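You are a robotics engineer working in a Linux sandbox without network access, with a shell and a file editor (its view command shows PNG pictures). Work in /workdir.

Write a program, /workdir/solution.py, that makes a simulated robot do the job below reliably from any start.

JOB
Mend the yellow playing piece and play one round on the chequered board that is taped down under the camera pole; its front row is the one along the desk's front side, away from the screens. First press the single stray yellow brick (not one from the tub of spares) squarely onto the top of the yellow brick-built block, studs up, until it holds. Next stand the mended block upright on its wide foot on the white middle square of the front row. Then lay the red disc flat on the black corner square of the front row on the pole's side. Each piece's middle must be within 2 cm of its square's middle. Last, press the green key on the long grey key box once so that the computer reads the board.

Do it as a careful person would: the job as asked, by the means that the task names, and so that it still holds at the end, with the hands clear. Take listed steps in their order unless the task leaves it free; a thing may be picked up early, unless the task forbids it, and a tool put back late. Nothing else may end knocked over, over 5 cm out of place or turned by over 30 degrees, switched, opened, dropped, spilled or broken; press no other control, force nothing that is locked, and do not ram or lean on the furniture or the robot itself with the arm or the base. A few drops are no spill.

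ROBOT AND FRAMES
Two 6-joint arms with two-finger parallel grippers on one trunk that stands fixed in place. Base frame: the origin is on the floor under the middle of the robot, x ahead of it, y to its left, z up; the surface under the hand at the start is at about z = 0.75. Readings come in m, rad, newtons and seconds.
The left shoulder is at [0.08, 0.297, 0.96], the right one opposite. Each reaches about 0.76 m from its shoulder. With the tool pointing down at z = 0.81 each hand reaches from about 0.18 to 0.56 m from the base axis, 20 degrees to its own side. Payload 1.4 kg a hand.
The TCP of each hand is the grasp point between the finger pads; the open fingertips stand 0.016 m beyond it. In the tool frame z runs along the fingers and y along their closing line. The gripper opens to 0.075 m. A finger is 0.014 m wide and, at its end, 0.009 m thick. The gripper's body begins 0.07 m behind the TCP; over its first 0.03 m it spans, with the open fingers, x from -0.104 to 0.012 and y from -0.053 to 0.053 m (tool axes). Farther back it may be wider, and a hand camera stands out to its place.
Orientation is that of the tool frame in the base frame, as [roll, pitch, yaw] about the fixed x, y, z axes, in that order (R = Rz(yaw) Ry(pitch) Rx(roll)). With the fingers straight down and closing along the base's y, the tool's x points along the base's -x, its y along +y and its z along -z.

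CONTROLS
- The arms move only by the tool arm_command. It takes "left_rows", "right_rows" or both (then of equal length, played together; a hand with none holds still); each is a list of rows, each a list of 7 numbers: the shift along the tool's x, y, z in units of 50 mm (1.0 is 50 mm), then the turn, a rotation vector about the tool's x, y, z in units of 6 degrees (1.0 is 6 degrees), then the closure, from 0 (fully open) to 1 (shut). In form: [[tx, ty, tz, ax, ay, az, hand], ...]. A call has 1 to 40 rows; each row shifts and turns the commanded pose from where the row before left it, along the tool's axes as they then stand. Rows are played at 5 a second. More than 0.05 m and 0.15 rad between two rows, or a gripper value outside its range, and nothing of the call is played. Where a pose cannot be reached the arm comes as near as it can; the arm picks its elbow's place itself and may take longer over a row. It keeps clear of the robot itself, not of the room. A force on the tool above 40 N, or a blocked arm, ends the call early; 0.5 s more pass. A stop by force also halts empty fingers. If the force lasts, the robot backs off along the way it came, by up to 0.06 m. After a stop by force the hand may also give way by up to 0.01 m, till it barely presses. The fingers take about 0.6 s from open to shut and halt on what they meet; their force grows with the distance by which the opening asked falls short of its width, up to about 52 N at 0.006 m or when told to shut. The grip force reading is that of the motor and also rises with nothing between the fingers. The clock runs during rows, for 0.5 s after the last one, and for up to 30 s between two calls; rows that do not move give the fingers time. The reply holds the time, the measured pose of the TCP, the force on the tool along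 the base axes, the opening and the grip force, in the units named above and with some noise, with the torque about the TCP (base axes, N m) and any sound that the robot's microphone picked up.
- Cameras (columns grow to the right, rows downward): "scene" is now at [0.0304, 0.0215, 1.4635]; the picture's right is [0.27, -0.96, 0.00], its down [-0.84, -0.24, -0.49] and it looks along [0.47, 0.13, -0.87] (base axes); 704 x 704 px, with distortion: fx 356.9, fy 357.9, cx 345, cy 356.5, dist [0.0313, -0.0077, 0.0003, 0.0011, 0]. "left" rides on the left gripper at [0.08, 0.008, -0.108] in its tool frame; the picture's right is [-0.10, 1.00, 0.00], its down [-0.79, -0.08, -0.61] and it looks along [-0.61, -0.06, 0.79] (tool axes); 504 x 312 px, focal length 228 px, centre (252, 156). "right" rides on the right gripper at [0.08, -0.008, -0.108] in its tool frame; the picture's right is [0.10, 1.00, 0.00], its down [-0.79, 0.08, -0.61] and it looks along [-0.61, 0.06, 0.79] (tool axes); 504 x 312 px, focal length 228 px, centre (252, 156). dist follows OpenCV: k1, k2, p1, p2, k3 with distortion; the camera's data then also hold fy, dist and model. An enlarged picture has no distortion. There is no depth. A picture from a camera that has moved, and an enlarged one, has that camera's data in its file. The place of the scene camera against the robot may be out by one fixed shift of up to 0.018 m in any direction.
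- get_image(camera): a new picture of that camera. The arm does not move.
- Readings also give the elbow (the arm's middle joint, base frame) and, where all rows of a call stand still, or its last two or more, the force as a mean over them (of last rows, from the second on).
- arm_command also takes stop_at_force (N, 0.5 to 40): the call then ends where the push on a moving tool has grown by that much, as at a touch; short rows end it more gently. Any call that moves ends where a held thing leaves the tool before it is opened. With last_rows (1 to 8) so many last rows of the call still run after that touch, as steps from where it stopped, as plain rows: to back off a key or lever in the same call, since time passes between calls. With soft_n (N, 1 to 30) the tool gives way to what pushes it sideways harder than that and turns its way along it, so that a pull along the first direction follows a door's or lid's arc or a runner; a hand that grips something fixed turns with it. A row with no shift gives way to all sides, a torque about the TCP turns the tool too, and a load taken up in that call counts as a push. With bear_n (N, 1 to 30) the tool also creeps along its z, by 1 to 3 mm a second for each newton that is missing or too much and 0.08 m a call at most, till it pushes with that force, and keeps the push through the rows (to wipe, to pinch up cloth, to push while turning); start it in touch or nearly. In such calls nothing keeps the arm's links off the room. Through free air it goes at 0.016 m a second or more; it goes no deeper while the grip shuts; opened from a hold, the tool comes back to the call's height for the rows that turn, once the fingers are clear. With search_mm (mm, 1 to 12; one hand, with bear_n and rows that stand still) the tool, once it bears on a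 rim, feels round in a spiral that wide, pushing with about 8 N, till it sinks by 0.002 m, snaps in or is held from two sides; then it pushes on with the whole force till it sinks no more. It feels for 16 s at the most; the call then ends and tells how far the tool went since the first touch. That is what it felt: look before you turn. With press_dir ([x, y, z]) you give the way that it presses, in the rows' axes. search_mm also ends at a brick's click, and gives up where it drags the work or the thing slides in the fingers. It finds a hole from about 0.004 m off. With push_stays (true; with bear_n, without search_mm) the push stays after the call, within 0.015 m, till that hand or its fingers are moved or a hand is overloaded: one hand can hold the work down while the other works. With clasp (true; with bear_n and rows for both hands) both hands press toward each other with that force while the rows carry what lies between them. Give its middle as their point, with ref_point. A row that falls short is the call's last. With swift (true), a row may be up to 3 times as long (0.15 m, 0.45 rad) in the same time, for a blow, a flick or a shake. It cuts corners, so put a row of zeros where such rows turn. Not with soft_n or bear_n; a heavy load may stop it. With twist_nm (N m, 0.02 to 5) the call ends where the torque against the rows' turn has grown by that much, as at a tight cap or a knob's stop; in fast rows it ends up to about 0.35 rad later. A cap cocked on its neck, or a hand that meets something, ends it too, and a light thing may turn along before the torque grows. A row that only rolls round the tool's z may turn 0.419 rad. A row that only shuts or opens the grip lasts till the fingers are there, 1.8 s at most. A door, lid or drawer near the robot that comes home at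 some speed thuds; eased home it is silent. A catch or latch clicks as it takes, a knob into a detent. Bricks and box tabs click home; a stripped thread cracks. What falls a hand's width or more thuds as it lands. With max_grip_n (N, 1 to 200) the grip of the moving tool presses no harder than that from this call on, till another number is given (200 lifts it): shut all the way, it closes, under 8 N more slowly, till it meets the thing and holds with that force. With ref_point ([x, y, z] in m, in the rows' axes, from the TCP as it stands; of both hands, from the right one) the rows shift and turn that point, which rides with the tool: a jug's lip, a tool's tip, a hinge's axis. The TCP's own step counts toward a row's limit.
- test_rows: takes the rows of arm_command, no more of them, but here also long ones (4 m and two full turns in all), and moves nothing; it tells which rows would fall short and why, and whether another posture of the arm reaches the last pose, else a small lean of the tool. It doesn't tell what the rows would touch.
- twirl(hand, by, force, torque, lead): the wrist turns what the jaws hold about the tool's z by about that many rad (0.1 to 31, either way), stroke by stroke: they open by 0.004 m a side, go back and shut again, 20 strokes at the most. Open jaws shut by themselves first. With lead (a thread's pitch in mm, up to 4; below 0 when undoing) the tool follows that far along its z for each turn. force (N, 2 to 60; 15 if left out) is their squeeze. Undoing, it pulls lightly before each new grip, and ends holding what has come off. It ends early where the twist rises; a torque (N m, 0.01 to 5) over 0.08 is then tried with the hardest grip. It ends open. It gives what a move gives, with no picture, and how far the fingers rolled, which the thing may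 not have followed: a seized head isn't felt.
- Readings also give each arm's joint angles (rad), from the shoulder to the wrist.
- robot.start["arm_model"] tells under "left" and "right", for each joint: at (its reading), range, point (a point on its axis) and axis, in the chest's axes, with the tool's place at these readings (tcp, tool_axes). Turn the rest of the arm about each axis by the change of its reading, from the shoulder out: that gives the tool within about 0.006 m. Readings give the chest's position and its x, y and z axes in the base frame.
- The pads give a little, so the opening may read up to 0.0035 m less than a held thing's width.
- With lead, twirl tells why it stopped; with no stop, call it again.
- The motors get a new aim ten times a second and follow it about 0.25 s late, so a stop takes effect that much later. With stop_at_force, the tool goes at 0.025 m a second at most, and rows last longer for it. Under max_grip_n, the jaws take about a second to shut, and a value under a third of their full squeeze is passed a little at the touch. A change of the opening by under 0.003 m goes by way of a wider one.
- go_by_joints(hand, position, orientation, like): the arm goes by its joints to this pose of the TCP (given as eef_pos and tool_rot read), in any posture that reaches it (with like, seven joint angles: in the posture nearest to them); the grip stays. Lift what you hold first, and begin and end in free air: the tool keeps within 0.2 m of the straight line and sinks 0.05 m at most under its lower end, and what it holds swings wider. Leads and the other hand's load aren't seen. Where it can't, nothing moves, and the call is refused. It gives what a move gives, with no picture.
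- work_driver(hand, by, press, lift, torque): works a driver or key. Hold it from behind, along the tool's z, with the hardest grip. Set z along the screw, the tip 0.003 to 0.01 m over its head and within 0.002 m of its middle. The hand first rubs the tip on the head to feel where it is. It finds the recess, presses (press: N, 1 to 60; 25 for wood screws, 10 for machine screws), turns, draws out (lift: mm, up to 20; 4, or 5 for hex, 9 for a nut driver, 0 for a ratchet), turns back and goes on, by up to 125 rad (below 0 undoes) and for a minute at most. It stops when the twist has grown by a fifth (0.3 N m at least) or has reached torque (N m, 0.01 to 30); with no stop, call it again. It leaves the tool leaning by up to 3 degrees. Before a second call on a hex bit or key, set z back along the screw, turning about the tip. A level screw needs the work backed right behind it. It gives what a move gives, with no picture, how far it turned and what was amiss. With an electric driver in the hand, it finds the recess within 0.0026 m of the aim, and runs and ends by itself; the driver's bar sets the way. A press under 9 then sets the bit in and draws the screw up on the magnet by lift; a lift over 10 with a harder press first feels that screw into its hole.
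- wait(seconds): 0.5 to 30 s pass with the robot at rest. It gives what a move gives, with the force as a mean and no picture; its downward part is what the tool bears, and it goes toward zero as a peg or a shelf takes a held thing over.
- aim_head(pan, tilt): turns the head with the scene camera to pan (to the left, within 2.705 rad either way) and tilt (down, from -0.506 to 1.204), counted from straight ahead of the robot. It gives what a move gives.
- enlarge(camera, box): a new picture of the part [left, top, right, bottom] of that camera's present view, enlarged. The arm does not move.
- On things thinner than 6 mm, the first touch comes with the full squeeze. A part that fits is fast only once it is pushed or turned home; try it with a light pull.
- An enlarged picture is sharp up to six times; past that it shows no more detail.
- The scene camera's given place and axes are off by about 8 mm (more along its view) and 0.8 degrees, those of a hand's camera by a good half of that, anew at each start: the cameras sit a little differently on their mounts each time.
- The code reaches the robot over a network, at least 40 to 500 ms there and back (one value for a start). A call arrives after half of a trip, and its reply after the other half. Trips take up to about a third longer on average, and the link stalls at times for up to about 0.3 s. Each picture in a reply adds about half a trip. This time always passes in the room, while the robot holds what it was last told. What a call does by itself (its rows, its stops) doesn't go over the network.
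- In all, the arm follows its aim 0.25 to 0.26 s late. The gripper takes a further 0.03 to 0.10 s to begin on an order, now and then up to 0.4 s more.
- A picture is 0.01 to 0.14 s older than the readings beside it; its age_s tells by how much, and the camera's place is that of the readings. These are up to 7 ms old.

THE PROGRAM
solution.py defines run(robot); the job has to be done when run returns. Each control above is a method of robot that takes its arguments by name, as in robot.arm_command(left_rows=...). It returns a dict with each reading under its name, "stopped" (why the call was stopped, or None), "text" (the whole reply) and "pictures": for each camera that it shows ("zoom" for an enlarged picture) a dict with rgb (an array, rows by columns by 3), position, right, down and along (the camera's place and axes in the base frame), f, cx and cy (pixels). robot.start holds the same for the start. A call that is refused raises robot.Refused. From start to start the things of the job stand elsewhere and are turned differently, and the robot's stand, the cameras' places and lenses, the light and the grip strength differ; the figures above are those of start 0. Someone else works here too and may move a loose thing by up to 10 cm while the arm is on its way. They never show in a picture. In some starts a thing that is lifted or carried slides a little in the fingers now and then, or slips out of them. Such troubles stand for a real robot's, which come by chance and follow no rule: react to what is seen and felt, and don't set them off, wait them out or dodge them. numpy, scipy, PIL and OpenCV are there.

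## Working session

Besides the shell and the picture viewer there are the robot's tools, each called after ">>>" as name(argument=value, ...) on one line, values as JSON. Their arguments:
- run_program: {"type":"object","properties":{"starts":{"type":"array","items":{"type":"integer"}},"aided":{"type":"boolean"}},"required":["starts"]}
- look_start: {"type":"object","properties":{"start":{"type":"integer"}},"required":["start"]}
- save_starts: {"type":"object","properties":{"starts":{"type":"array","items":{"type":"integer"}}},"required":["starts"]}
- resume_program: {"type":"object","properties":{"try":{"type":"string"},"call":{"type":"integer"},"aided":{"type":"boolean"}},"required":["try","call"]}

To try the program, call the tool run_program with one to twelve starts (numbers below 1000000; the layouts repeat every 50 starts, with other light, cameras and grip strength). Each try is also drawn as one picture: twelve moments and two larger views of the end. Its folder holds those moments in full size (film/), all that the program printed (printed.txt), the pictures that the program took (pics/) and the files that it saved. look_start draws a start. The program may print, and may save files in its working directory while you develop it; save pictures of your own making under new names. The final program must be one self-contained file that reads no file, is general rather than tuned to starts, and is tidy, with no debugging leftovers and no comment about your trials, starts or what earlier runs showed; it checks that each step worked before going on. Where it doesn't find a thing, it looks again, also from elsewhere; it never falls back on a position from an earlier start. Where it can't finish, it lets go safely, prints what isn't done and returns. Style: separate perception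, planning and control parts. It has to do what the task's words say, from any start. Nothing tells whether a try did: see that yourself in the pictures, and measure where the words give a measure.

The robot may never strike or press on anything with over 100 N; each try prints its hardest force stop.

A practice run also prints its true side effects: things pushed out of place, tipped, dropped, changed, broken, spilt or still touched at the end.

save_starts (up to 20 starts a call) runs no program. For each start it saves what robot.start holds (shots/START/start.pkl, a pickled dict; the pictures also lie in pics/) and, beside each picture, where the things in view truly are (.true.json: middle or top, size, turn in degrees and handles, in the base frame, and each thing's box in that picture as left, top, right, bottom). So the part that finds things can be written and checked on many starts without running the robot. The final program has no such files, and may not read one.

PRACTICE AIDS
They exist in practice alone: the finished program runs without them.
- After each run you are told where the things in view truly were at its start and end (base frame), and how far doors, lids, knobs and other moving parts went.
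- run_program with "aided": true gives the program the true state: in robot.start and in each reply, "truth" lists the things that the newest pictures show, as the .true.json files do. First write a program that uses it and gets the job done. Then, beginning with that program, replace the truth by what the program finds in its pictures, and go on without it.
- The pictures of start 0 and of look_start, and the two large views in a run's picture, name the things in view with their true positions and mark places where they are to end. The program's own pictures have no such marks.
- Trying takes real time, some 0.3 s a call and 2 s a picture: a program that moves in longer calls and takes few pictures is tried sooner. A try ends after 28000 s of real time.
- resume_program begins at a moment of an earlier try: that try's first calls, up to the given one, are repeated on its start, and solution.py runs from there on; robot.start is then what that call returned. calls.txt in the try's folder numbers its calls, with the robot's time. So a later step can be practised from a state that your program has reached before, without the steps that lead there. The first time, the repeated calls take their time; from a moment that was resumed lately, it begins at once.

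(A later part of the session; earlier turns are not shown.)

>>> run_program(starts=[8,3,1,5,14,20,22,29])

```text
start 8: the program ran to its end; ended at 286 s after 136 calls; force stops 0; side effects: none; picture: runs/041_start8/film.png
truly, at the start (base frame, m): middle brick middle [0.401, 0.035, 0.774], turned 83.0 degrees; block middle [0.409, 0.034, 0.755], turned 83.0 degrees; front centre square top [0.529, 0.063, 0.753], turned -90.0 degrees; disc middle [0.375, -0.052, 0.753], turned 91.0 degrees; front right square top [0.529, 0.005, 0.753], turned -90.0 degrees; read key middle [0.549, -0.244, 0.782], slid to -0.0 (shut 0.0, open 0.002); top brick middle [0.32, 0.13, 0.755], turned -90.0 degrees; lower brick middle [0.401, 0.035, 0.764], turned 83.0 degrees; foot brick middle [0.393, 0.036, 0.755], turned 83.0 degrees; hint key middle [0.549, -0.278, 0.781], slid to -0.0 (shut 0.0, open 0.002); key box middle [0.545, -0.32, 0.765], turned -90.0 degrees; save key middle [0.549, -0.346, 0.781], slid to -0.0 (shut 0.0, open 0.002); level dial middle [0.547, -0.39, 0.788], turned to 0.0 degrees (shut 0.0, open 70.0); camera lead middle [0.709, -0.226, 1.079]; white wire middle [0.55, 0.4, 0.754]; camera shutter middle [0.573, 0.041, 1.225], slid to 0.022 (shut 0.0, open 0.022)
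truly, at the end (base frame, m): middle brick middle [0.401, 0.035, 0.774], turned 83.0 degrees; front centre square top [0.529, 0.063, 0.753], turned -90.0 degrees; disc middle [0.375, -0.052, 0.753], turned 91.0 degrees; front right square top [0.529, 0.005, 0.753], turned -90.0 degrees; read key middle [0.549, -0.244, 0.782], slid to -0.0 (shut 0.0, open 0.002); level dial middle [0.547, -0.39, 0.788], turned to 0.0 degrees (shut 0.0, open 70.0); save key middle [0.549, -0.346, 0.781], slid to -0.0 (shut 0.0, open 0.002); new key middle [0.549, -0.312, 0.781], slid to -0.0 (shut 0.0, open 0.002); white wire middle [0.55, 0.4, 0.754]; key box middle [0.545, -0.32, 0.765], turned -90.0 degrees; hint key middle [0.549, -0.278, 0.781], slid to -0.0 (shut 0.0, open 0.002); red wire middle [0.589, 0.418, 0.754]; piece tray middle [0.575, -0.535, 0.761], turned -90.0 degrees; top brick middle [0.403, 0.029, 0.784], turned -101.0 degrees; white wire plug middle [0.614, 0.278, 0.755], turned 0.0 degrees; lower brick middle [0.401, 0.035, 0.764], turned 83.0 degrees
truly, parts that move: read key slides from 0 (shut) to 2 (open) mm: -0 at the start, -0 to -0 on the way, -0 at the end; hint key slides from 0 (shut) to 2 (open) mm: -0 at the start, -0 to -0 on the way, -0 at the end; save key slides from 0 (shut) to 2 (open) mm: -0 at the start, -0 to -0 on the way, -0 at the end; level dial turns from 0 (shut) to 70 (open) degrees: 0 at the start, 0 to 0 on the way, 0 at the end; camera shutter slides from 0 (shut) to 22 (open) mm: 22 at the start, 22 to 22 on the way, 22 at the end; new key slides from 0 (shut) to 2 (open) mm: -0 at the start, -0 to -0 on the way, -0 at the end
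SCENARIO slipbr95+stop@8
INJECT slipbr95
t66 travel<carry_over  injected slip
Setback: injected slip
Setback: the mended block is not where it was
Setback: the mended block is not where it was
Setback: the mended block is not where it was
Setback: the mended block is not where it was
Setback: the mended block is not where it was
Setback: the mended block is not where it was
Setback: the mended block is not where it was
Not done: press the brick onto the block; stand the block on its square; lay the disc on its square; press the green key

start 3: the program ran to its end; ended at 559 s after 381 calls; force stops 0; side effects: none; picture: runs/041_start3/film.png
truly, at the start (base frame, m): middle brick middle [0.264, 0.198, 0.774], turned -85.0 degrees; block middle [0.256, 0.197, 0.755], turned -85.0 degrees; front centre square top [0.529, 0.163, 0.753], turned -90.0 degrees; disc middle [0.29, -0.208, 0.753], turned -113.0 degrees; front right square top [0.529, 0.105, 0.753], turned -90.0 degrees; read key middle [0.549, -0.144, 0.782], slid to -0.0 (shut 0.0, open 0.002); lower brick middle [0.264, 0.198, 0.764], turned -85.0 degrees; top brick middle [0.32, 0.23, 0.755], turned -90.0 degrees; foot brick middle [0.272, 0.199, 0.755], turned -85.0 degrees; camera shutter middle [0.573, 0.141, 1.225], slid to 0.022 (shut 0.0, open 0.022); hint key middle [0.549, -0.178, 0.781], slid to -0.0 (shut 0.0, open 0.002); new key middle [0.549, -0.212, 0.781], slid to -0.0 (shut 0.0, open 0.002); key box middle [0.545, -0.22, 0.765], turned -90.0 degrees; save key middle [0.549, -0.246, 0.781], slid to -0.0 (shut 0.0, open 0.002); level dial middle [0.547, -0.29, 0.788], turned to 0.0 degrees (shut 0.0, open 70.0); white wire middle [0.55, 0.5, 0.754]
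truly, at the end (base frame, m): middle brick middle [0.243, 0.203, 0.774], turned -89.0 degrees; block middle [0.235, 0.203, 0.755], turned -89.0 degrees; front centre square top [0.529, 0.163, 0.753], turned -90.0 degrees; disc middle [0.29, -0.208, 0.753], turned -113.0 degrees; front right square top [0.529, 0.105, 0.753], turned -90.0 degrees; read key middle [0.549, -0.144, 0.782], slid to -0.0 (shut 0.0, open 0.002); top brick middle [0.243, 0.203, 0.784], turned -89.0 degrees; lower brick middle [0.243, 0.203, 0.764], turned -89.0 degrees; foot brick middle [0.251, 0.203, 0.755], turned -89.0 degrees; level dial middle [0.547, -0.29, 0.788], turned to 0.0 degrees (shut 0.0, open 70.0); save key middle [0.549, -0.246, 0.781], slid to -0.0 (shut 0.0, open 0.002); white wire middle [0.55, 0.5, 0.754]; new key middle [0.549, -0.212, 0.781], slid to -0.0 (shut 0.0, open 0.002); key box middle [0.545, -0.22, 0.765], turned -90.0 degrees; piece tray middle [0.575, -0.435, 0.761], turned -90.0 degrees; hint key middle [0.549, -0.178, 0.781], slid to -0.0 (shut 0.0, open 0.002)
truly, parts that move: read key slides from 0 (shut) to 2 (open) mm: -0 at the start, -0 to -0 on the way, -0 at the end; camera shutter slides from 0 (shut) to 22 (open) mm: 22 at the start, 22 to 22 on the way, 22 at the end; hint key slides from 0 (shut) to 2 (open) mm: -0 at the start, -0 to -0 on the way, -0 at the end; new key slides from 0 (shut) to 2 (open) mm: -0 at the start, -0 to -0 on the way, -0 at the end; save key slides from 0 (shut) to 2 (open) mm: -0 at the start, -0 to -0 on the way, -0 at the end; level dial turns from 0 (shut) to 70 (open) degrees: 0 at the start, 0 to 0 on the way, 0 at the end
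SCENARIO slipbr90+stop@3
INJECT slipbr90
t54 travel<carry_over  injected slip
Setback: injected slip
t244 press<press_home pop 
Setback: the brick does not hold
t521 press<press_home snap 
Setback: stop after mending
Not done: stand the block on its square; lay the disc on its square

start 1: the program ran to its end; ended at 639 s after 283 calls; force stops 0; side effects: none; picture: runs/041_start1/film.png
truly, at the start (base frame, m): middle brick middle [0.368, 0.158, 0.774], turned -154.0 degrees; block middle [0.365, 0.165, 0.755], turned -154.0 degrees; front centre square top [0.479, 0.163, 0.753], turned -90.0 degrees; disc middle [0.221, -0.052, 0.753], turned -60.0 degrees; front right square top [0.479, 0.105, 0.753], turned -90.0 degrees; read key middle [0.499, -0.144, 0.782], slid to -0.0 (shut 0.0, open 0.002); top brick middle [0.27, 0.23, 0.755], turned -90.0 degrees; lower brick middle [0.368, 0.158, 0.764], turned -154.0 degrees; foot brick middle [0.372, 0.151, 0.755], turned -154.0 degrees; white wire middle [0.5, 0.5, 0.754]; red wire middle [0.539, 0.518, 0.754]; new key middle [0.499, -0.212, 0.781], slid to -0.0 (shut 0.0, open 0.002); blue data plug middle [0.619, 0.459, 0.758], turned -62.0 degrees; camera shutter middle [0.523, 0.141, 1.225], slid to 0.022 (shut 0.0, open 0.022); key box middle [0.495, -0.22, 0.765], turned -90.0 degrees; save key middle [0.499, -0.246, 0.781], slid to -0.0 (shut 0.0, open 0.002)
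truly, at the end (base frame, m): middle brick middle [0.368, 0.158, 0.774], turned -154.0 degrees; block middle [0.365, 0.165, 0.755], turned -154.0 degrees; front centre square top [0.479, 0.163, 0.753], turned -90.0 degrees; disc middle [0.221, -0.052, 0.753], turned -60.0 degrees; front right square top [0.479, 0.105, 0.753], turned -90.0 degrees; read key middle [0.499, -0.144, 0.782], slid to -0.0 (shut 0.0, open 0.002); top brick middle [0.368, 0.155, 0.784], turned 51.0 degrees; level dial middle [0.497, -0.29, 0.788], turned to 0.0 degrees (shut 0.0, open 70.0); lower brick middle [0.368, 0.158, 0.764], turned -154.0 degrees; foot brick middle [0.372, 0.151, 0.755], turned -154.0 degrees; save key middle [0.499, -0.246, 0.781], slid to -0.0 (shut 0.0, open 0.002); white wire middle [0.5, 0.5, 0.754]; piece tray middle [0.525, -0.435, 0.761], turned -90.0 degrees; new key middle [0.499, -0.212, 0.781], slid to -0.0 (shut 0.0, open 0.002); key box middle [0.495, -0.22, 0.765], turned -90.0 degrees; hint key middle [0.499, -0.178, 0.781], slid to -0.0 (shut 0.0, open 0.002)
truly, parts that move: read key slides from 0 (shut) to 2 (open) mm: -0 at the start, -0 to -0 on the way, -0 at the end; new key slides from 0 (shut) to 2 (open) mm: -0 at the start, -0 to -0 on the way, -0 at the end; camera shutter slides from 0 (shut) to 22 (open) mm: 22 at the start, 22 to 22 on the way, 22 at the end; save key slides from 0 (shut) to 2 (open) mm: -0 at the start, -0 to -0 on the way, -0 at the end; level dial turns from 0 (shut) to 70 (open) degrees: 0 at the start, 0 to 0 on the way, 0 at the end; hint key slides from 0 (shut) to 2 (open) mm: -0 at the start, -0 to -0 on the way, -0 at the end
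SCENARIO heap0,4,5,25+stop@1
INJECT heap0,4,5,25
Setback: injected
Setback: the mended block is not where it was
Setback: the mended block is not where it was
Setback: the mended block is not where it was
Setback: the mended block is not where it was
Setback: the mended block is not where it was
Setback: the mended block is not where it was
Setback: the mended block is not where it was
Not done: press the brick onto the block; stand the block on its square; lay the disc on its square; press the green key

start 5: the program ran to its end; ended at 362 s after 205 calls; force stops 0; side effects: none; picture: runs/041_start5/film.png
truly, at the start (base frame, m): middle brick middle [0.449, 0.004, 0.774], turned -139.0 degrees; block middle [0.444, 0.01, 0.755], turned -139.0 degrees; front centre square top [0.579, 0.113, 0.753], turned -90.0 degrees; disc middle [0.425, -0.07, 0.753], turned 62.0 degrees; front right square top [0.579, 0.055, 0.753], turned -90.0 degrees; read key middle [0.599, -0.194, 0.782], slid to -0.0 (shut 0.0, open 0.002); lower brick middle [0.449, 0.004, 0.764], turned -139.0 degrees; foot brick middle [0.454, -0.002, 0.755], turned -139.0 degrees; top brick middle [0.37, 0.18, 0.755], turned -90.0 degrees; hint key middle [0.599, -0.228, 0.781], slid to -0.0 (shut 0.0, open 0.002); key box middle [0.595, -0.27, 0.765], turned -90.0 degrees; level dial middle [0.597, -0.34, 0.788], turned to 0.0 degrees (shut 0.0, open 70.0); camera lead middle [0.759, -0.176, 1.079]; camera shutter middle [0.623, 0.091, 1.225], slid to 0.022 (shut 0.0, open 0.022)
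truly, at the end (base frame, m): middle brick middle [0.448, 0.003, 0.774], turned -139.0 degrees; block middle [0.442, 0.009, 0.755], turned -139.0 degrees; front centre square top [0.579, 0.113, 0.753], turned -90.0 degrees; disc middle [0.425, -0.07, 0.753], turned 62.0 degrees; front right square top [0.579, 0.055, 0.753], turned -90.0 degrees; read key middle [0.599, -0.194, 0.782], slid to -0.0 (shut 0.0, open 0.002); level dial middle [0.597, -0.34, 0.788], turned to 0.0 degrees (shut 0.0, open 70.0); save key middle [0.599, -0.296, 0.781], slid to -0.0 (shut 0.0, open 0.002); new key middle [0.599, -0.262, 0.781], slid to -0.0 (shut 0.0, open 0.002); key box middle [0.595, -0.27, 0.765], turned -90.0 degrees; white wire middle [0.6, 0.45, 0.754]; hint key middle [0.599, -0.228, 0.781], slid to -0.0 (shut 0.0, open 0.002); piece tray middle [0.625, -0.485, 0.761], turned -90.0 degrees; red wire middle [0.639, 0.468, 0.754]
truly, parts that move: read key slides from 0 (shut) to 2 (open) mm: -0 at the start, -0 to -0 on the way, -0 at the end; hint key slides from 0 (shut) to 2 (open) mm: -0 at the start, -0 to -0 on the way, -0 at the end; level dial turns from 0 (shut) to 70 (open) degrees: 0 at the start, 0 to 0 on the way, 0 at the end; camera shutter slides from 0 (shut) to 22 (open) mm: 22 at the start, 22 to 22 on the way, 22 at the end; save key slides from 0 (shut) to 2 (open) mm: -0 at the start, -0 to -0 on the way, -0 at the end; new key slides from 0 (shut) to 2 (open) mm: -0 at the start, -0 to -0 on the way, -0 at the end
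SCENARIO heap3,-2,5,8+stop@5
INJECT heap3,-2,5,8
Setback: injected
t319 press<press_home snap 
Setback: stop after mending
Not done: stand the block on its square; lay the disc on its square

start 14: the program ran to its end; ended at 166 s after 110 calls; force stops 0; side effects: none; picture: runs/041_start14/film.png
truly, at the start (base frame, m): middle brick middle [0.378, 0.158, 0.774], turned 58.0 degrees; block middle [0.385, 0.154, 0.755], turned 58.0 degrees; front centre square top [0.529, 0.113, 0.753], turned -90.0 degrees; disc middle [0.271, -0.103, 0.753], turned -170.0 degrees; front right square top [0.529, 0.055, 0.753], turned -90.0 degrees; read key middle [0.549, -0.194, 0.782], slid to -0.0 (shut 0.0, open 0.002); lower brick middle [0.378, 0.158, 0.764], turned 58.0 degrees; top brick middle [0.32, 0.18, 0.755], turned -90.0 degrees; foot brick middle [0.371, 0.162, 0.755], turned 58.0 degrees; hint key middle [0.549, -0.228, 0.781], slid to -0.0 (shut 0.0, open 0.002); new key middle [0.549, -0.262, 0.781], slid to -0.0 (shut 0.0, open 0.002); key box middle [0.545, -0.27, 0.765], turned -90.0 degrees; save key middle [0.549, -0.296, 0.781], slid to -0.0 (shut 0.0, open 0.002); camera shutter middle [0.573, 0.091, 1.225], slid to 0.022 (shut 0.0, open 0.022); level dial middle [0.547, -0.34, 0.788], turned to 0.0 degrees (shut 0.0, open 70.0); white wire middle [0.55, 0.45, 0.754]
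truly, at the end (base frame, m): middle brick middle [0.377, 0.158, 0.774], turned 59.0 degrees; block middle [0.383, 0.154, 0.755], turned 59.0 degrees; front centre square top [0.529, 0.113, 0.753], turned -90.0 degrees; disc middle [0.271, -0.103, 0.753], turned -170.0 degrees; front right square top [0.529, 0.055, 0.753], turned -90.0 degrees; read key middle [0.549, -0.194, 0.782], slid to -0.0 (shut 0.0, open 0.002); top brick middle [0.377, 0.158, 0.784], turned 59.0 degrees; lower brick middle [0.377, 0.158, 0.764], turned 59.0 degrees; foot brick middle [0.37, 0.162, 0.755], turned 59.0 degrees; level dial middle [0.547, -0.34, 0.788], turned to 0.0 degrees (shut 0.0, open 70.0); save key middle [0.549, -0.296, 0.781], slid to -0.0 (shut 0.0, open 0.002); new key middle [0.549, -0.262, 0.781], slid to -0.0 (shut 0.0, open 0.002); white wire middle [0.55, 0.45, 0.754]; key box middle [0.545, -0.27, 0.765], turned -90.0 degrees; hint key middle [0.549, -0.228, 0.781], slid to -0.0 (shut 0.0, open 0.002); piece tray middle [0.575, -0.485, 0.761], turned -90.0 degrees
truly, parts that move: read key slides from 0 (shut) to 2 (open) mm: -0 at the start, -0 to -0 on the way, -0 at the end; hint key slides from 0 (shut) to 2 (open) mm: -0 at the start, -0 to -0 on the way, -0 at the end; new key slides from 0 (shut) to 2 (open) mm: -0 at the start, -0 to -0 on the way, -0 at the end; save key slides from 0 (shut) to 2 (open) mm: -0 at the start, -0 to -0 on the way, -0 at the end; camera shutter slides from 0 (shut) to 22 (open) mm: 22 at the start, 22 to 22 on the way, 22 at the end; level dial turns from 0 (shut) to 70 (open) degrees: 0 at the start, 0 to 0 on the way, 0 at the end
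SCENARIO heap0,11,5,0+stop@14
INJECT heap0,11,5,0
Setback: injected
t127 press<press_home snap 
Setback: stop after mending
Not done: stand the block on its square; lay the disc on its square

start 20: the program ran to its end; ended at 327 s after 186 calls; force stops 0; side effects: none; picture: runs/041_start20/film.png
truly, at the start (base frame, m): middle brick middle [0.33, -0.052, 0.774], turned -55.0 degrees; block middle [0.323, -0.057, 0.755], turned -55.0 degrees; front centre square top [0.479, 0.063, 0.753], turned -90.0 degrees; disc middle [0.279, -0.218, 0.753], turned -129.0 degrees; front right square top [0.479, 0.005, 0.753], turned -90.0 degrees; read key middle [0.499, -0.244, 0.782], slid to -0.0 (shut 0.0, open 0.002); top brick middle [0.27, 0.13, 0.755], turned -90.0 degrees; lower brick middle [0.33, -0.052, 0.764], turned -55.0 degrees; foot brick middle [0.337, -0.048, 0.755], turned -55.0 degrees; hint key middle [0.499, -0.278, 0.781], slid to -0.0 (shut 0.0, open 0.002); camera shutter middle [0.523, 0.041, 1.225], slid to 0.022 (shut 0.0, open 0.022); new key middle [0.499, -0.312, 0.781], slid to -0.0 (shut 0.0, open 0.002); key box middle [0.495, -0.32, 0.765], turned -90.0 degrees; save key middle [0.499, -0.346, 0.781], slid to -0.0 (shut 0.0, open 0.002); camera lead middle [0.659, -0.226, 1.079]; level dial middle [0.497, -0.39, 0.788], turned to 0.0 degrees (shut 0.0, open 70.0)
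truly, at the end (base frame, m): middle brick middle [0.322, 0.12, 0.774], turned 33.0 degrees; block middle [0.327, 0.112, 0.755], turned 33.0 degrees; front centre square top [0.479, 0.063, 0.753], turned -90.0 degrees; disc middle [0.279, -0.218, 0.753], turned -129.0 degrees; front right square top [0.479, 0.005, 0.753], turned -90.0 degrees; read key middle [0.499, -0.244, 0.782], slid to -0.0 (shut 0.0, open 0.002); level dial middle [0.497, -0.39, 0.788], turned to 0.0 degrees (shut 0.0, open 70.0); save key middle [0.499, -0.346, 0.781], slid to -0.0 (shut 0.0, open 0.002); new key middle [0.499, -0.312, 0.781], slid to -0.0 (shut 0.0, open 0.002); key box middle [0.495, -0.32, 0.765], turned -90.0 degrees; white wire middle [0.5, 0.4, 0.754]; hint key middle [0.499, -0.278, 0.781], slid to -0.0 (shut 0.0, open 0.002); top brick middle [0.321, 0.12, 0.784], turned 33.0 degrees; foot brick middle [0.315, 0.126, 0.755], turned 36.0 degrees; lower brick middle [0.322, 0.119, 0.764], turned 33.0 degrees; red wire middle [0.539, 0.418, 0.754]
truly, parts that move: read key slides from 0 (shut) to 2 (open) mm: -0 at the start, -0 to -0 on the way, -0 at the end; hint key slides from 0 (shut) to 2 (open) mm: -0 at the start, -0 to -0 on the way, -0 at the end; camera shutter slides from 0 (shut) to 22 (open) mm: 22 at the start, 22 to 22 on the way, 22 at the end; new key slides from 0 (shut) to 2 (open) mm: -0 at the start, -0 to -0 on the way, -0 at the end; save key slides from 0 (shut) to 2 (open) mm: -0 at the start, -0 to -0 on the way, -0 at the end; level dial turns from 0 (shut) to 70 (open) degrees: 0 at the start, 0 to 0 on the way, 0 at the end
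SCENARIO heap20,0,5,10+stop@20
INJECT heap20,0,5,10
Setback: injected
t189 sink<touch_down pop 
t285 press<press_home snap 
Setback: stop after mending
Not done: stand the block on its square; lay the disc on its square

start 22: the program ran to its end; ended at 479 s after 297 calls; force stops 0; side effects: none; picture: runs/041_start22/film.png
truly, at the start (base frame, m): middle brick middle [0.233, 0.075, 0.774], turned -175.0 degrees; block middle [0.232, 0.083, 0.755], turned -175.0 degrees; front centre square top [0.529, 0.113, 0.753], turned -90.0 degrees; disc middle [0.357, -0.011, 0.753], turned 28.0 degrees; front right square top [0.529, 0.055, 0.753], turned -90.0 degrees; read key middle [0.549, -0.194, 0.782], slid to -0.0 (shut 0.0, open 0.002); top brick middle [0.32, 0.18, 0.755], turned -90.0 degrees; lower brick middle [0.233, 0.075, 0.764], turned -175.0 degrees; foot brick middle [0.234, 0.067, 0.755], turned -175.0 degrees; hint key middle [0.549, -0.228, 0.781], slid to -0.0 (shut 0.0, open 0.002); new key middle [0.549, -0.262, 0.781], slid to -0.0 (shut 0.0, open 0.002); key box middle [0.545, -0.27, 0.765], turned -90.0 degrees; save key middle [0.549, -0.296, 0.781], slid to -0.0 (shut 0.0, open 0.002); level dial middle [0.547, -0.34, 0.788], turned to 0.0 degrees (shut 0.0, open 70.0); camera lead middle [0.709, -0.176, 1.079]; camera shutter middle [0.573, 0.091, 1.225], slid to 0.022 (shut 0.0, open 0.022)
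truly, at the end (base frame, m): middle brick middle [0.228, 0.079, 0.774], turned -176.0 degrees; block middle [0.227, 0.087, 0.755], turned -176.0 degrees; front centre square top [0.529, 0.113, 0.753], turned -90.0 degrees; disc middle [0.357, -0.011, 0.753], turned 28.0 degrees; front right square top [0.529, 0.055, 0.753], turned -90.0 degrees; read key middle [0.549, -0.194, 0.782], slid to -0.0 (shut 0.0, open 0.002); level dial middle [0.547, -0.34, 0.788], turned to 0.0 degrees (shut 0.0, open 70.0); top brick middle [0.228, 0.079, 0.784], turned -176.0 degrees; save key middle [0.549, -0.296, 0.781], slid to -0.0 (shut 0.0, open 0.002); lower brick middle [0.228, 0.079, 0.764], turned -176.0 degrees; new key middle [0.549, -0.262, 0.781], slid to -0.0 (shut 0.0, open 0.002); white wire middle [0.55, 0.45, 0.754]; key box middle [0.545, -0.27, 0.765], turned -90.0 degrees; foot brick middle [0.228, 0.071, 0.755], turned -176.0 degrees; hint key middle [0.549, -0.228, 0.781], slid to -0.0 (shut 0.0, open 0.002); piece tray middle [0.575, -0.485, 0.761], turned -90.0 degrees
truly, parts that move: read key slides from 0 (shut) to 2 (open) mm: -0 at the start, -0 to -0 on the way, -0 at the end; hint key slides from 0 (shut) to 2 (open) mm: -0 at the start, -0 to -0 on the way, -0 at the end; new key slides from 0 (shut) to 2 (open) mm: -0 at the start, -0 to -0 on the way, -0 at the end; save key slides from 0 (shut) to 2 (open) mm: -0 at the start, -0 to -0 on the way, -0 at the end; level dial turns from 0 (shut) to 70 (open) degrees: 0 at the start, 0 to 0 on the way, 0 at the end; camera shutter slides from 0 (shut) to 22 (open) mm: 22 at the start, 22 to 22 on the way, 22 at the end
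SCENARIO heap0,-12,5,0+stop@22
INJECT heap0,-12,5,0
Setback: injected
t438 press<press_home snap 
Setback: stop after mending
Not done: stand the block on its square; lay the disc on its square

start 29: the program ran to its end; ended at 258 s after 153 calls; force stops 0; side effects: none; picture: runs/041_start29/film.png
truly, at the start (base frame, m): middle brick middle [0.305, 0.049, 0.774], turned -67.0 degrees; block middle [0.298, 0.046, 0.755], turned -67.0 degrees; front centre square top [0.529, 0.163, 0.753], turned -90.0 degrees; disc middle [0.365, -0.055, 0.753], turned 123.0 degrees; front right square top [0.529, 0.105, 0.753], turned -90.0 degrees; read key middle [0.549, -0.144, 0.782], slid to -0.0 (shut 0.0, open 0.002); top brick middle [0.32, 0.23, 0.755], turned -90.0 degrees; lower brick middle [0.305, 0.049, 0.764], turned -67.0 degrees; foot brick middle [0.312, 0.052, 0.755], turned -67.0 degrees; hint key middle [0.549, -0.178, 0.781], slid to -0.0 (shut 0.0, open 0.002); new key middle [0.549, -0.212, 0.781], slid to -0.0 (shut 0.0, open 0.002); key box middle [0.545, -0.22, 0.765], turned -90.0 degrees; save key middle [0.549, -0.246, 0.781], slid to -0.0 (shut 0.0, open 0.002); level dial middle [0.547, -0.29, 0.788], turned to 0.0 degrees (shut 0.0, open 70.0); camera shutter middle [0.573, 0.141, 1.225], slid to 0.022 (shut 0.0, open 0.022); white wire middle [0.55, 0.5, 0.754]
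truly, at the end (base frame, m): middle brick middle [0.307, 0.047, 0.774], turned -67.0 degrees; block middle [0.299, 0.044, 0.755], turned -67.0 degrees; front centre square top [0.529, 0.163, 0.753], turned -90.0 degrees; disc middle [0.365, -0.055, 0.753], turned 123.0 degrees; front right square top [0.529, 0.105, 0.753], turned -90.0 degrees; read key middle [0.549, -0.144, 0.782], slid to -0.0 (shut 0.0, open 0.002); level dial middle [0.547, -0.29, 0.788], turned to 0.0 degrees (shut 0.0, open 70.0); save key middle [0.549, -0.246, 0.781], slid to -0.0 (shut 0.0, open 0.002); white wire middle [0.55, 0.5, 0.754]; new key middle [0.549, -0.212, 0.781], slid to -0.0 (shut 0.0, open 0.002); piece tray middle [0.575, -0.435, 0.761], turned -90.0 degrees; key box middle [0.545, -0.22, 0.765], turned -90.0 degrees; top brick middle [0.307, 0.047, 0.784], turned -67.0 degrees; lower brick middle [0.307, 0.047, 0.764], turned -67.0 degrees; hint key middle [0.549, -0.178, 0.781], slid to -0.0 (shut 0.0, open 0.002); foot brick middle [0.314, 0.051, 0.755], turned -67.0 degrees
truly, parts that move: read key slides from 0 (shut) to 2 (open) mm: -0 at the start, -0 to -0 on the way, -0 at the end; hint key slides from 0 (shut) to 2 (open) mm: -0 at the start, -0 to -0 on the way, -0 at the end; new key slides from 0 (shut) to 2 (open) mm: -0 at the start, -0 to -0 on the way, -0 at the end; save key slides from 0 (shut) to 2 (open) mm: -0 at the start, -0 to -0 on the way, -0 at the end; level dial turns from 0 (shut) to 70 (open) degrees: 0 at the start, 0 to 0 on the way, 0 at the end; camera shutter slides from 0 (shut) to 22 (open) mm: 22 at the start, 22 to 22 on the way, 22 at the end
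SCENARIO heap2,0,5,70+stop@29
INJECT heap2,0,5,70
Setback: the left arm cannot go there
t212 press<press_home snap 
Setback: stop after mending
Not done: stand the block on its square; lay the disc on its square
```

```bash
cd /workdir; grep -v "find_pieces\|None$" runs/041_start20/trace.txt | sed 's/  */ /g; s/\[ /[/g' | cut -c1-150 | awk '/INJECT/{f=1} f' | sed -n 3,62p
```

```text
 m46 l run_in<approach t79 [344.9 -61. 800.7] F1.3 op30.5 
 m47 l set_opening<let_go t81 [344.9 -60.2 799. ] F1.1 op39.1 
 m48 l rise<release t83 [344.5 -57.1 855.3] F-2.3 op39.1 
PRINT Setback: injected
 m49 l travel<park t92 [329.7 335.5 945.9] F0.1 op39.1 
 m50 l travel<park t95 [262.2 381.6 969.4] F1.6 op39.1 
explain_fits block [332.4 -44.6 750. -0. 0. 124.7]; disc [281.4 -209.5 750. -0. 0. 0. ]; brick [371.9 -46.9 750. -0. -0. 49.8]
plan_transfer brick right m0.78 w32 hold [-0. -5. 90.] goal [332.4 -44.6 778.8 -0. 0. 124.7]
plan_transfer brick right m0.82 w32 hold [0. -0. 76.] goal [326. 69.3 750. -0. -0. 49.8]
plan_transfer block left m1.05 w16 hold [-0. 9.9 -180. ] goal [326.1 119.3 750. -0. 0. -145.3]
plan_transfer brick right m1.18 w32 hold [0. -0. 90.] goal [332.4 -44.6 778.8 -0. 0. 124.7]
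plan_transfer brick left m1.18 w16 hold [-0. -0. -0.] goal [326.1 119.3 778.8 -0. 0. 34.7]
 m56 l travel<sight t120 [332.3 -41.4 829.7] F0.0 op29.4 
 p25 sight_piece e170 o0.90 up1.0 BLOCK 0.69 [331.1 -41.5 749. 1. 2.7 123.3]
 m59 l straddle<grip t122 [331.6 -40.7 829.1] F0.2 op29.4 
 m60 l run_in<straddle t124 [335.2 -43.4 810.3] F2.0 op29.4 
 m61 l run_in<straddle t126 [333.4 -40. 802. ] F1.5 op29.4 
 p26 track_piece e211 o0.92 up1.0 BLOCK 0.72 [331.8 -42.6 749.9 0.8 3. 123.4]
 m63 l sink<straddle t129 [333. -40. 780.4] F2.0 op29.4 
 p27 track_piece e183 o0.88 up1.0 BLOCK 0.72 [332.9 -43.3 749.1 1.1 3.1 123.3]
 m65 l sink<straddle t131 [332.9 -39.9 780.2] F1.8 op29.4 
 m66 l set_opening<grip t133 [331.6 -38.9 777.3] F0.6 op15.2 
 m67 l rise<pick_up t135 [330.8 -35.5 809.1] F-2.5 op15.2 
 p28 gauge_hold edges BLOCK 0.51 [329. -34.8 779.7 1.1 3.3 123.2]
 p28 gauge_hold e67 o0.70 up1.0 BLOCK 0.73 [332.3 -39.7 780.8 1.7 3.9 123.1]
gauge_hold [1.3 0.2 -28.6 0. 9.7 180. ]
 m69 l travel<carry_over t143 [318.9 116.5 811.6] F-1.0 op15.2 
 p29 gauge_hold edges BLOCK 0.73 [323.6 120.2 783.4 -0.1 1. -145.8]
gauge_hold [1.4 0.3 -28.8 0. 10. 180. ]
 m71 l run_in<set_down t145 [320.9 118.3 809.4] F-0.2 op15.2 
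 m72 l run_in<set_down t147 [323.4 117.8 808.4] F2.1 op15.2 
 m73 l run_in<set_down t149 [320.2 117.3 804. ] F1.7 op15.2 
 m74 l sink<touch_down t151 [320.4 117.2 803.8] F2.1 op15.2 
 m75 l sink<touch_down t152 [320.6 117. 802.2] F1.7 op15.2 
 m76 l sink<touch_down t153 [320.7 116.9 801.7] F1.8 op15.2 
 m77 l sink<touch_down t154 [320.7 116.9 800.2] F1.8 op15.2 
 m78 l sink<touch_down t156 [320.7 116.8 799.7] F1.9 op15.2 
 m79 l sink<touch_down t157 [320.7 116.7 798.5] F2.1 op15.2 
 m80 l sink<touch_down t158 [321. 116.6 797.2] F1.5 op15.2 
 m81 l sink<touch_down t160 [320.5 116.8 796.2] F1.9 op15.2 
 m82 l sink<touch_down t161 [320.7 116.6 794.9] F2.1 op15.2 
 m83 l sink<touch_down t162 [320.2 116.8 794. ] F1.8 op15.2 
 m84 l sink<touch_down t163 [320.4 116.7 793.5] F2.3 op15.2 
 m85 l sink<touch_down t165 [320.3 116.6 791.7] F1.8 op15.2 
 m86 l sink<touch_down t166 [320.3 116.6 791.3] F1.7 op15.2 
 m87 l sink<touch_down t167 [320.5 116.5 790.1] F1.6 op15.2 
 m88 l sink<touch_down t168 [320.6 116.4 789.7] F2.2 op15.2 
 m89 l sink<touch_down t170 [318.9 117.6 787.5] F2.0 op15.2 
 m90 l sink<touch_down t171 [319. 117.4 786.3] F1.4 op15.2 
 m91 l sink<touch_down t172 [319.2 117. 785. ] F1.8 op15.2 
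 m92 l sink<touch_down t173 [319.5 117.1 784.6] F1.9 op15.2 
 m93 l sink<touch_down t175 [319.6 117. 783.4] F1.5 op15.2 
 m94 l sink<touch_down t176 [319.8 116.8 782.8] F1.5 op15.2 
 m95 l sink<touch_down t177 [319.9 116.6 782.2] F2.0 op15.2 
 m96 l sink<touch_down t178 [319.8 116.5 780.6] F1.7 op15.2 
 m97 l sink<touch_down t180 [319.6 116.7 779.5] F2.2 op15.2 
 m98 l sink<touch_down t181 [319.3 116.9 778.6] F1.9 op15.2 
 m99 l sink<touch_down t182 [319.5 116.7 777.6] F2.1 op15.2 
 m100 l sink<touch_down t184 [319.6 116.5 776.9] F2.1 op15.2 
 m101 l sink<touch_down t185 [319.7 116.3 775.7] F2.5 op15.2 
```

```bash
cd /workdir; grep -v "find_pieces\|None$" runs/041_start3/trace.txt | sed 's/  */ /g; s/\[ /[/g' | cut -c1-140 | awk '/INJECT/{f=1} f' | grep -v "run_in\|edges BRICK\|NONE" | sed -n 3,75p
```

```text
PRINT Setback: injected slip
 m37 l rise<give_up t57 [266.4 188.3 846.5] F-2.5 op0.0 
 m38 l rise<release t59 [263. 191.1 904.2] F-2.4 op0.0 
 m39 l travel<park t64 [255.8 380.3 963.3] F-2.3 op0.0 
explain_fits block [264.9 193.9 750. -0. 0. 95. ]; brick [213.1 89.3 750. -0. -0. 156.3]; disc [289.9 -209.7 750. -0. 0. 0. ]
plan_transfer brick right m0.56 w16 hold [0. 40.5 -0. ] goal [264.9 193.9 778.8 -0. 0. 95. ]
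plan_transfer brick right m0.94 w16 hold [-0. -28.6 180. ] goal [339. 108.8 750. -0. -0. 126.3]
plan_transfer block left m1.13 w16 hold [-0. 0. -180.] goal [339. 108.8 750. -0. 0. 65. ]
plan_transfer brick left m1.16 w32 hold [-0. -5. 90.] goal [264.9 193.9 778.8 -0. 0. 95. ]
plan_transfer brick right m0.56 w16 hold [0. 40.5 -0. ] goal [339. 108.8 778.8 -0. 0. 65. ]
 m46 r travel<sight t85 [220.1 88.3 829.1] F0.7 op29.9 
 p21 sight_piece e70 o0.92 up1.0 BRICK 0.68 [209.3 94.3 756.1 -2.2 -4.4 153. ]
 m49 r straddle<grip t87 [233.2 81.3 828.1] F-1.5 op29.9 
 p22 track_piece e83 o0.93 up1.0 BRICK 0.71 [210.3 95. 753.5 -1.9 -1.9 152.9]
 m54 r sink<straddle t95 [211.6 94.8 773.6] F2.3 op29.9 
 p23 track_piece e93 o0.91 up1.0 BRICK 0.74 [210.5 95.1 753.4 -2.1 -2. 153. ]
 m56 r sink<straddle t97 [211.6 94.8 773.5] F1.4 op29.9 
 m57 r set_opening<grip t98 [211.3 94.5 773.1] F1.7 op14.5 
 m58 r rise<pick_up t100 [224.3 86.5 804.6] F-2.2 op14.5 
 p24 gauge_hold e55 o0.90 up1.0 BRICK 0.64 [223.3 87.6 784.7 0.8 -3.3 152.7]
gauge_hold [6.3 0.2 -18.2 -0. -23.9 180. ]
 m60 r travel<carry_over t104 [336.9 111.1 808.2] F1.0 op14.5 
 p25 gauge_hold e71 o0.90 up1.0 BRICK 0.67 [335.8 112.7 789.2 -0.4 0.9 126.7]
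gauge_hold [6.2 0.2 -18.1 -0. -23.7 -180. ]
 m64 r sink<touch_down t109 [338.2 107.7 793.7] F1.6 op14.5 
 m65 r sink<touch_down t111 [337.4 106.8 789.7] F2.0 op14.5 
 m66 r sink<touch_down t112 [337.3 107. 788.8] F1.4 op14.5 
 m67 r sink<touch_down t113 [337.4 107.3 788.9] F0.9 op14.5 
 m68 r sink<touch_down t114 [337.6 106.4 787.3] F1.5 op14.5 
 m69 r sink<touch_down t115 [337.4 106.2 785.9] F1.5 op14.5 
 m70 r sink<touch_down t117 [337.2 106.4 785.4] F1.7 op14.5 
 m71 r sink<touch_down t118 [336.9 106.6 783.8] F1.8 op14.5 
 m72 r sink<touch_down t119 [337.2 107.1 783.9] F1.4 op14.5 
 m73 r sink<touch_down t120 [337.5 106.9 782.6] F1.5 op14.5 
 m74 r sink<touch_down t122 [337.5 107. 781.5] F1.4 op14.5 
 m75 r sink<touch_down t123 [337.3 107. 780.3] F1.3 op14.5 
 m76 r sink<touch_down t124 [337.8 107.2 779.7] F1.7 op14.5 
 m77 r sink<touch_down t125 [337.3 107.1 777.8] F1.3 op14.5 
 m78 r sink<touch_down t126 [337.9 107.7 777.8] F1.1 op14.5 
 m79 r sink<touch_down t128 [338.4 108. 777.7] F1.6 op14.5 
 m80 r sink<touch_down t129 [338.5 108.5 777.5] F1.8 op14.5 
 m81 r sink<touch_down t130 [338.3 108.6 776.1] F1.7 op14.5 
 m82 r sink<touch_down t131 [338.8 108.6 776.1] F1.7 op14.5 
 m83 r sink<touch_down t132 [338.8 108.4 775.8] F1.5 op14.5 
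 m84 r sink<touch_down t133 [339.1 108.2 775. ] F1.6 op14.5 
 m85 r sink<touch_down t134 [339. 108.4 774. ] F1.8 op14.5 
 m86 r sink<touch_down t136 [339.1 108.2 772.8] F1.6 op14.5 
 m87 r sink<touch_down t137 [338.9 108.7 772. ] F2.7 op14.5 
 m88 r sink<touch_down t138 [339. 108.8 771.9] F3.3 op14.5 
 m89 r sink<touch_down t139 [338.9 109.1 771.8] F3.5 op14.5 
 m90 r sink<touch_down t140 [338.8 109.1 772.2] F1.3 op14.5 
 m91 r set_opening<let_go t142 [338.9 109.2 771.7] F2.1 op23.3 
 m92 r rise<release t144 [336.4 105.6 826.5] F-3.0 op23.4 
 m93 r rise<recover t146 [336.6 105.1 883.8] F-1.7 op23.4 
 m94 r travel<park t154 [261.3 -378.2 970.3] F1.0 op23.4 
explain_fits block [262.6 196.9 750. 0. 0. 95.1]; brick [333.3 105.1 750. -0. -0. 128. ]; disc [287.7 -206.8 750. -0. 0. 0. ]
plan_transfer brick left m1.16 w32 hold [-0. -5. 90.] goal [262.6 196.9 778.8 0. 0. 95.1]
 m101 l travel<sight t168 [328.3 108.4 823.7] F0.5 op46.2 
 p31 sight_piece e106 o0.93 up1.0 BRICK 0.74 [336.1 103.4 747.5 1.7 -2.3 127.1]
 m104 l straddle<grip t170 [332.4 103.7 820.9] F0.7 op46.2 
 p32 track_piece e104 o0.92 up1.0 BRICK 0.75 [336.3 101.7 746.5 1.4 -2.9 127. ]
 m108 l sink<straddle t176 [334.4 103.6 765.7] F2.2 op46.2 
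 p33 track_piece e104 o0.92 up1.0 BRICK 0.76 [335.9 101.5 746.3 1.2 -3. 126.8]
 m110 l sink<straddle t178 [334.3 103.6 765.7] F1.6 op46.2 
 m111 l set_opening<grip t179 [333.2 104.4 765.3] F2.1 op30.5 
 m112 l rise<pick_up t181 [326.8 107.1 793.8] F-2.5 op30.5 
 p34 gauge_hold e78 o0.91 up1.0 BRICK 0.69 [327.1 107. 774.6 1.5 -2.4 126.9]
gauge_hold [1.1 -0.4 -19.1 -0. -5.6 90. ]
 m114 l travel<carry_over t186 [270.9 196.9 817.5] F0.3 op30.5 
gauge_hold [1.3 -0.6 -19.4 -0. -6. 90. ]
 p37 sight_piece e130 o0.93 up1.0 BLOCK 0.63 [265.2 200.5 747.3 2.1 -1.5 94.1]
gauge_hold [1.4 -0.6 -19.5 -0. -5.7 90. ]
 p39 track_piece e163 o0.93 up1.0 BLOCK 0.71 [264.9 198.8 747.1 2.1 -1.4 93.8]
```

```bash
cd /workdir; ls; wc -l src/*.py; ls runs 2>/dev/null | tail -5; ls old
```

```text
dev
old
pics
runs
shots
solution.py
src
start0
  100 src/a_geom.py
  176 src/b_shapes.py
  356 src/c_fit.py
  243 src/d_find.py
   89 src/e_chain.py
  273 src/f_plan.py
  241 src/g_arm.py
  399 src/h_job.py
 1877 total
041_start22
041_start29
041_start3
041_start5
041_start8
src_034
src_ctx2
```

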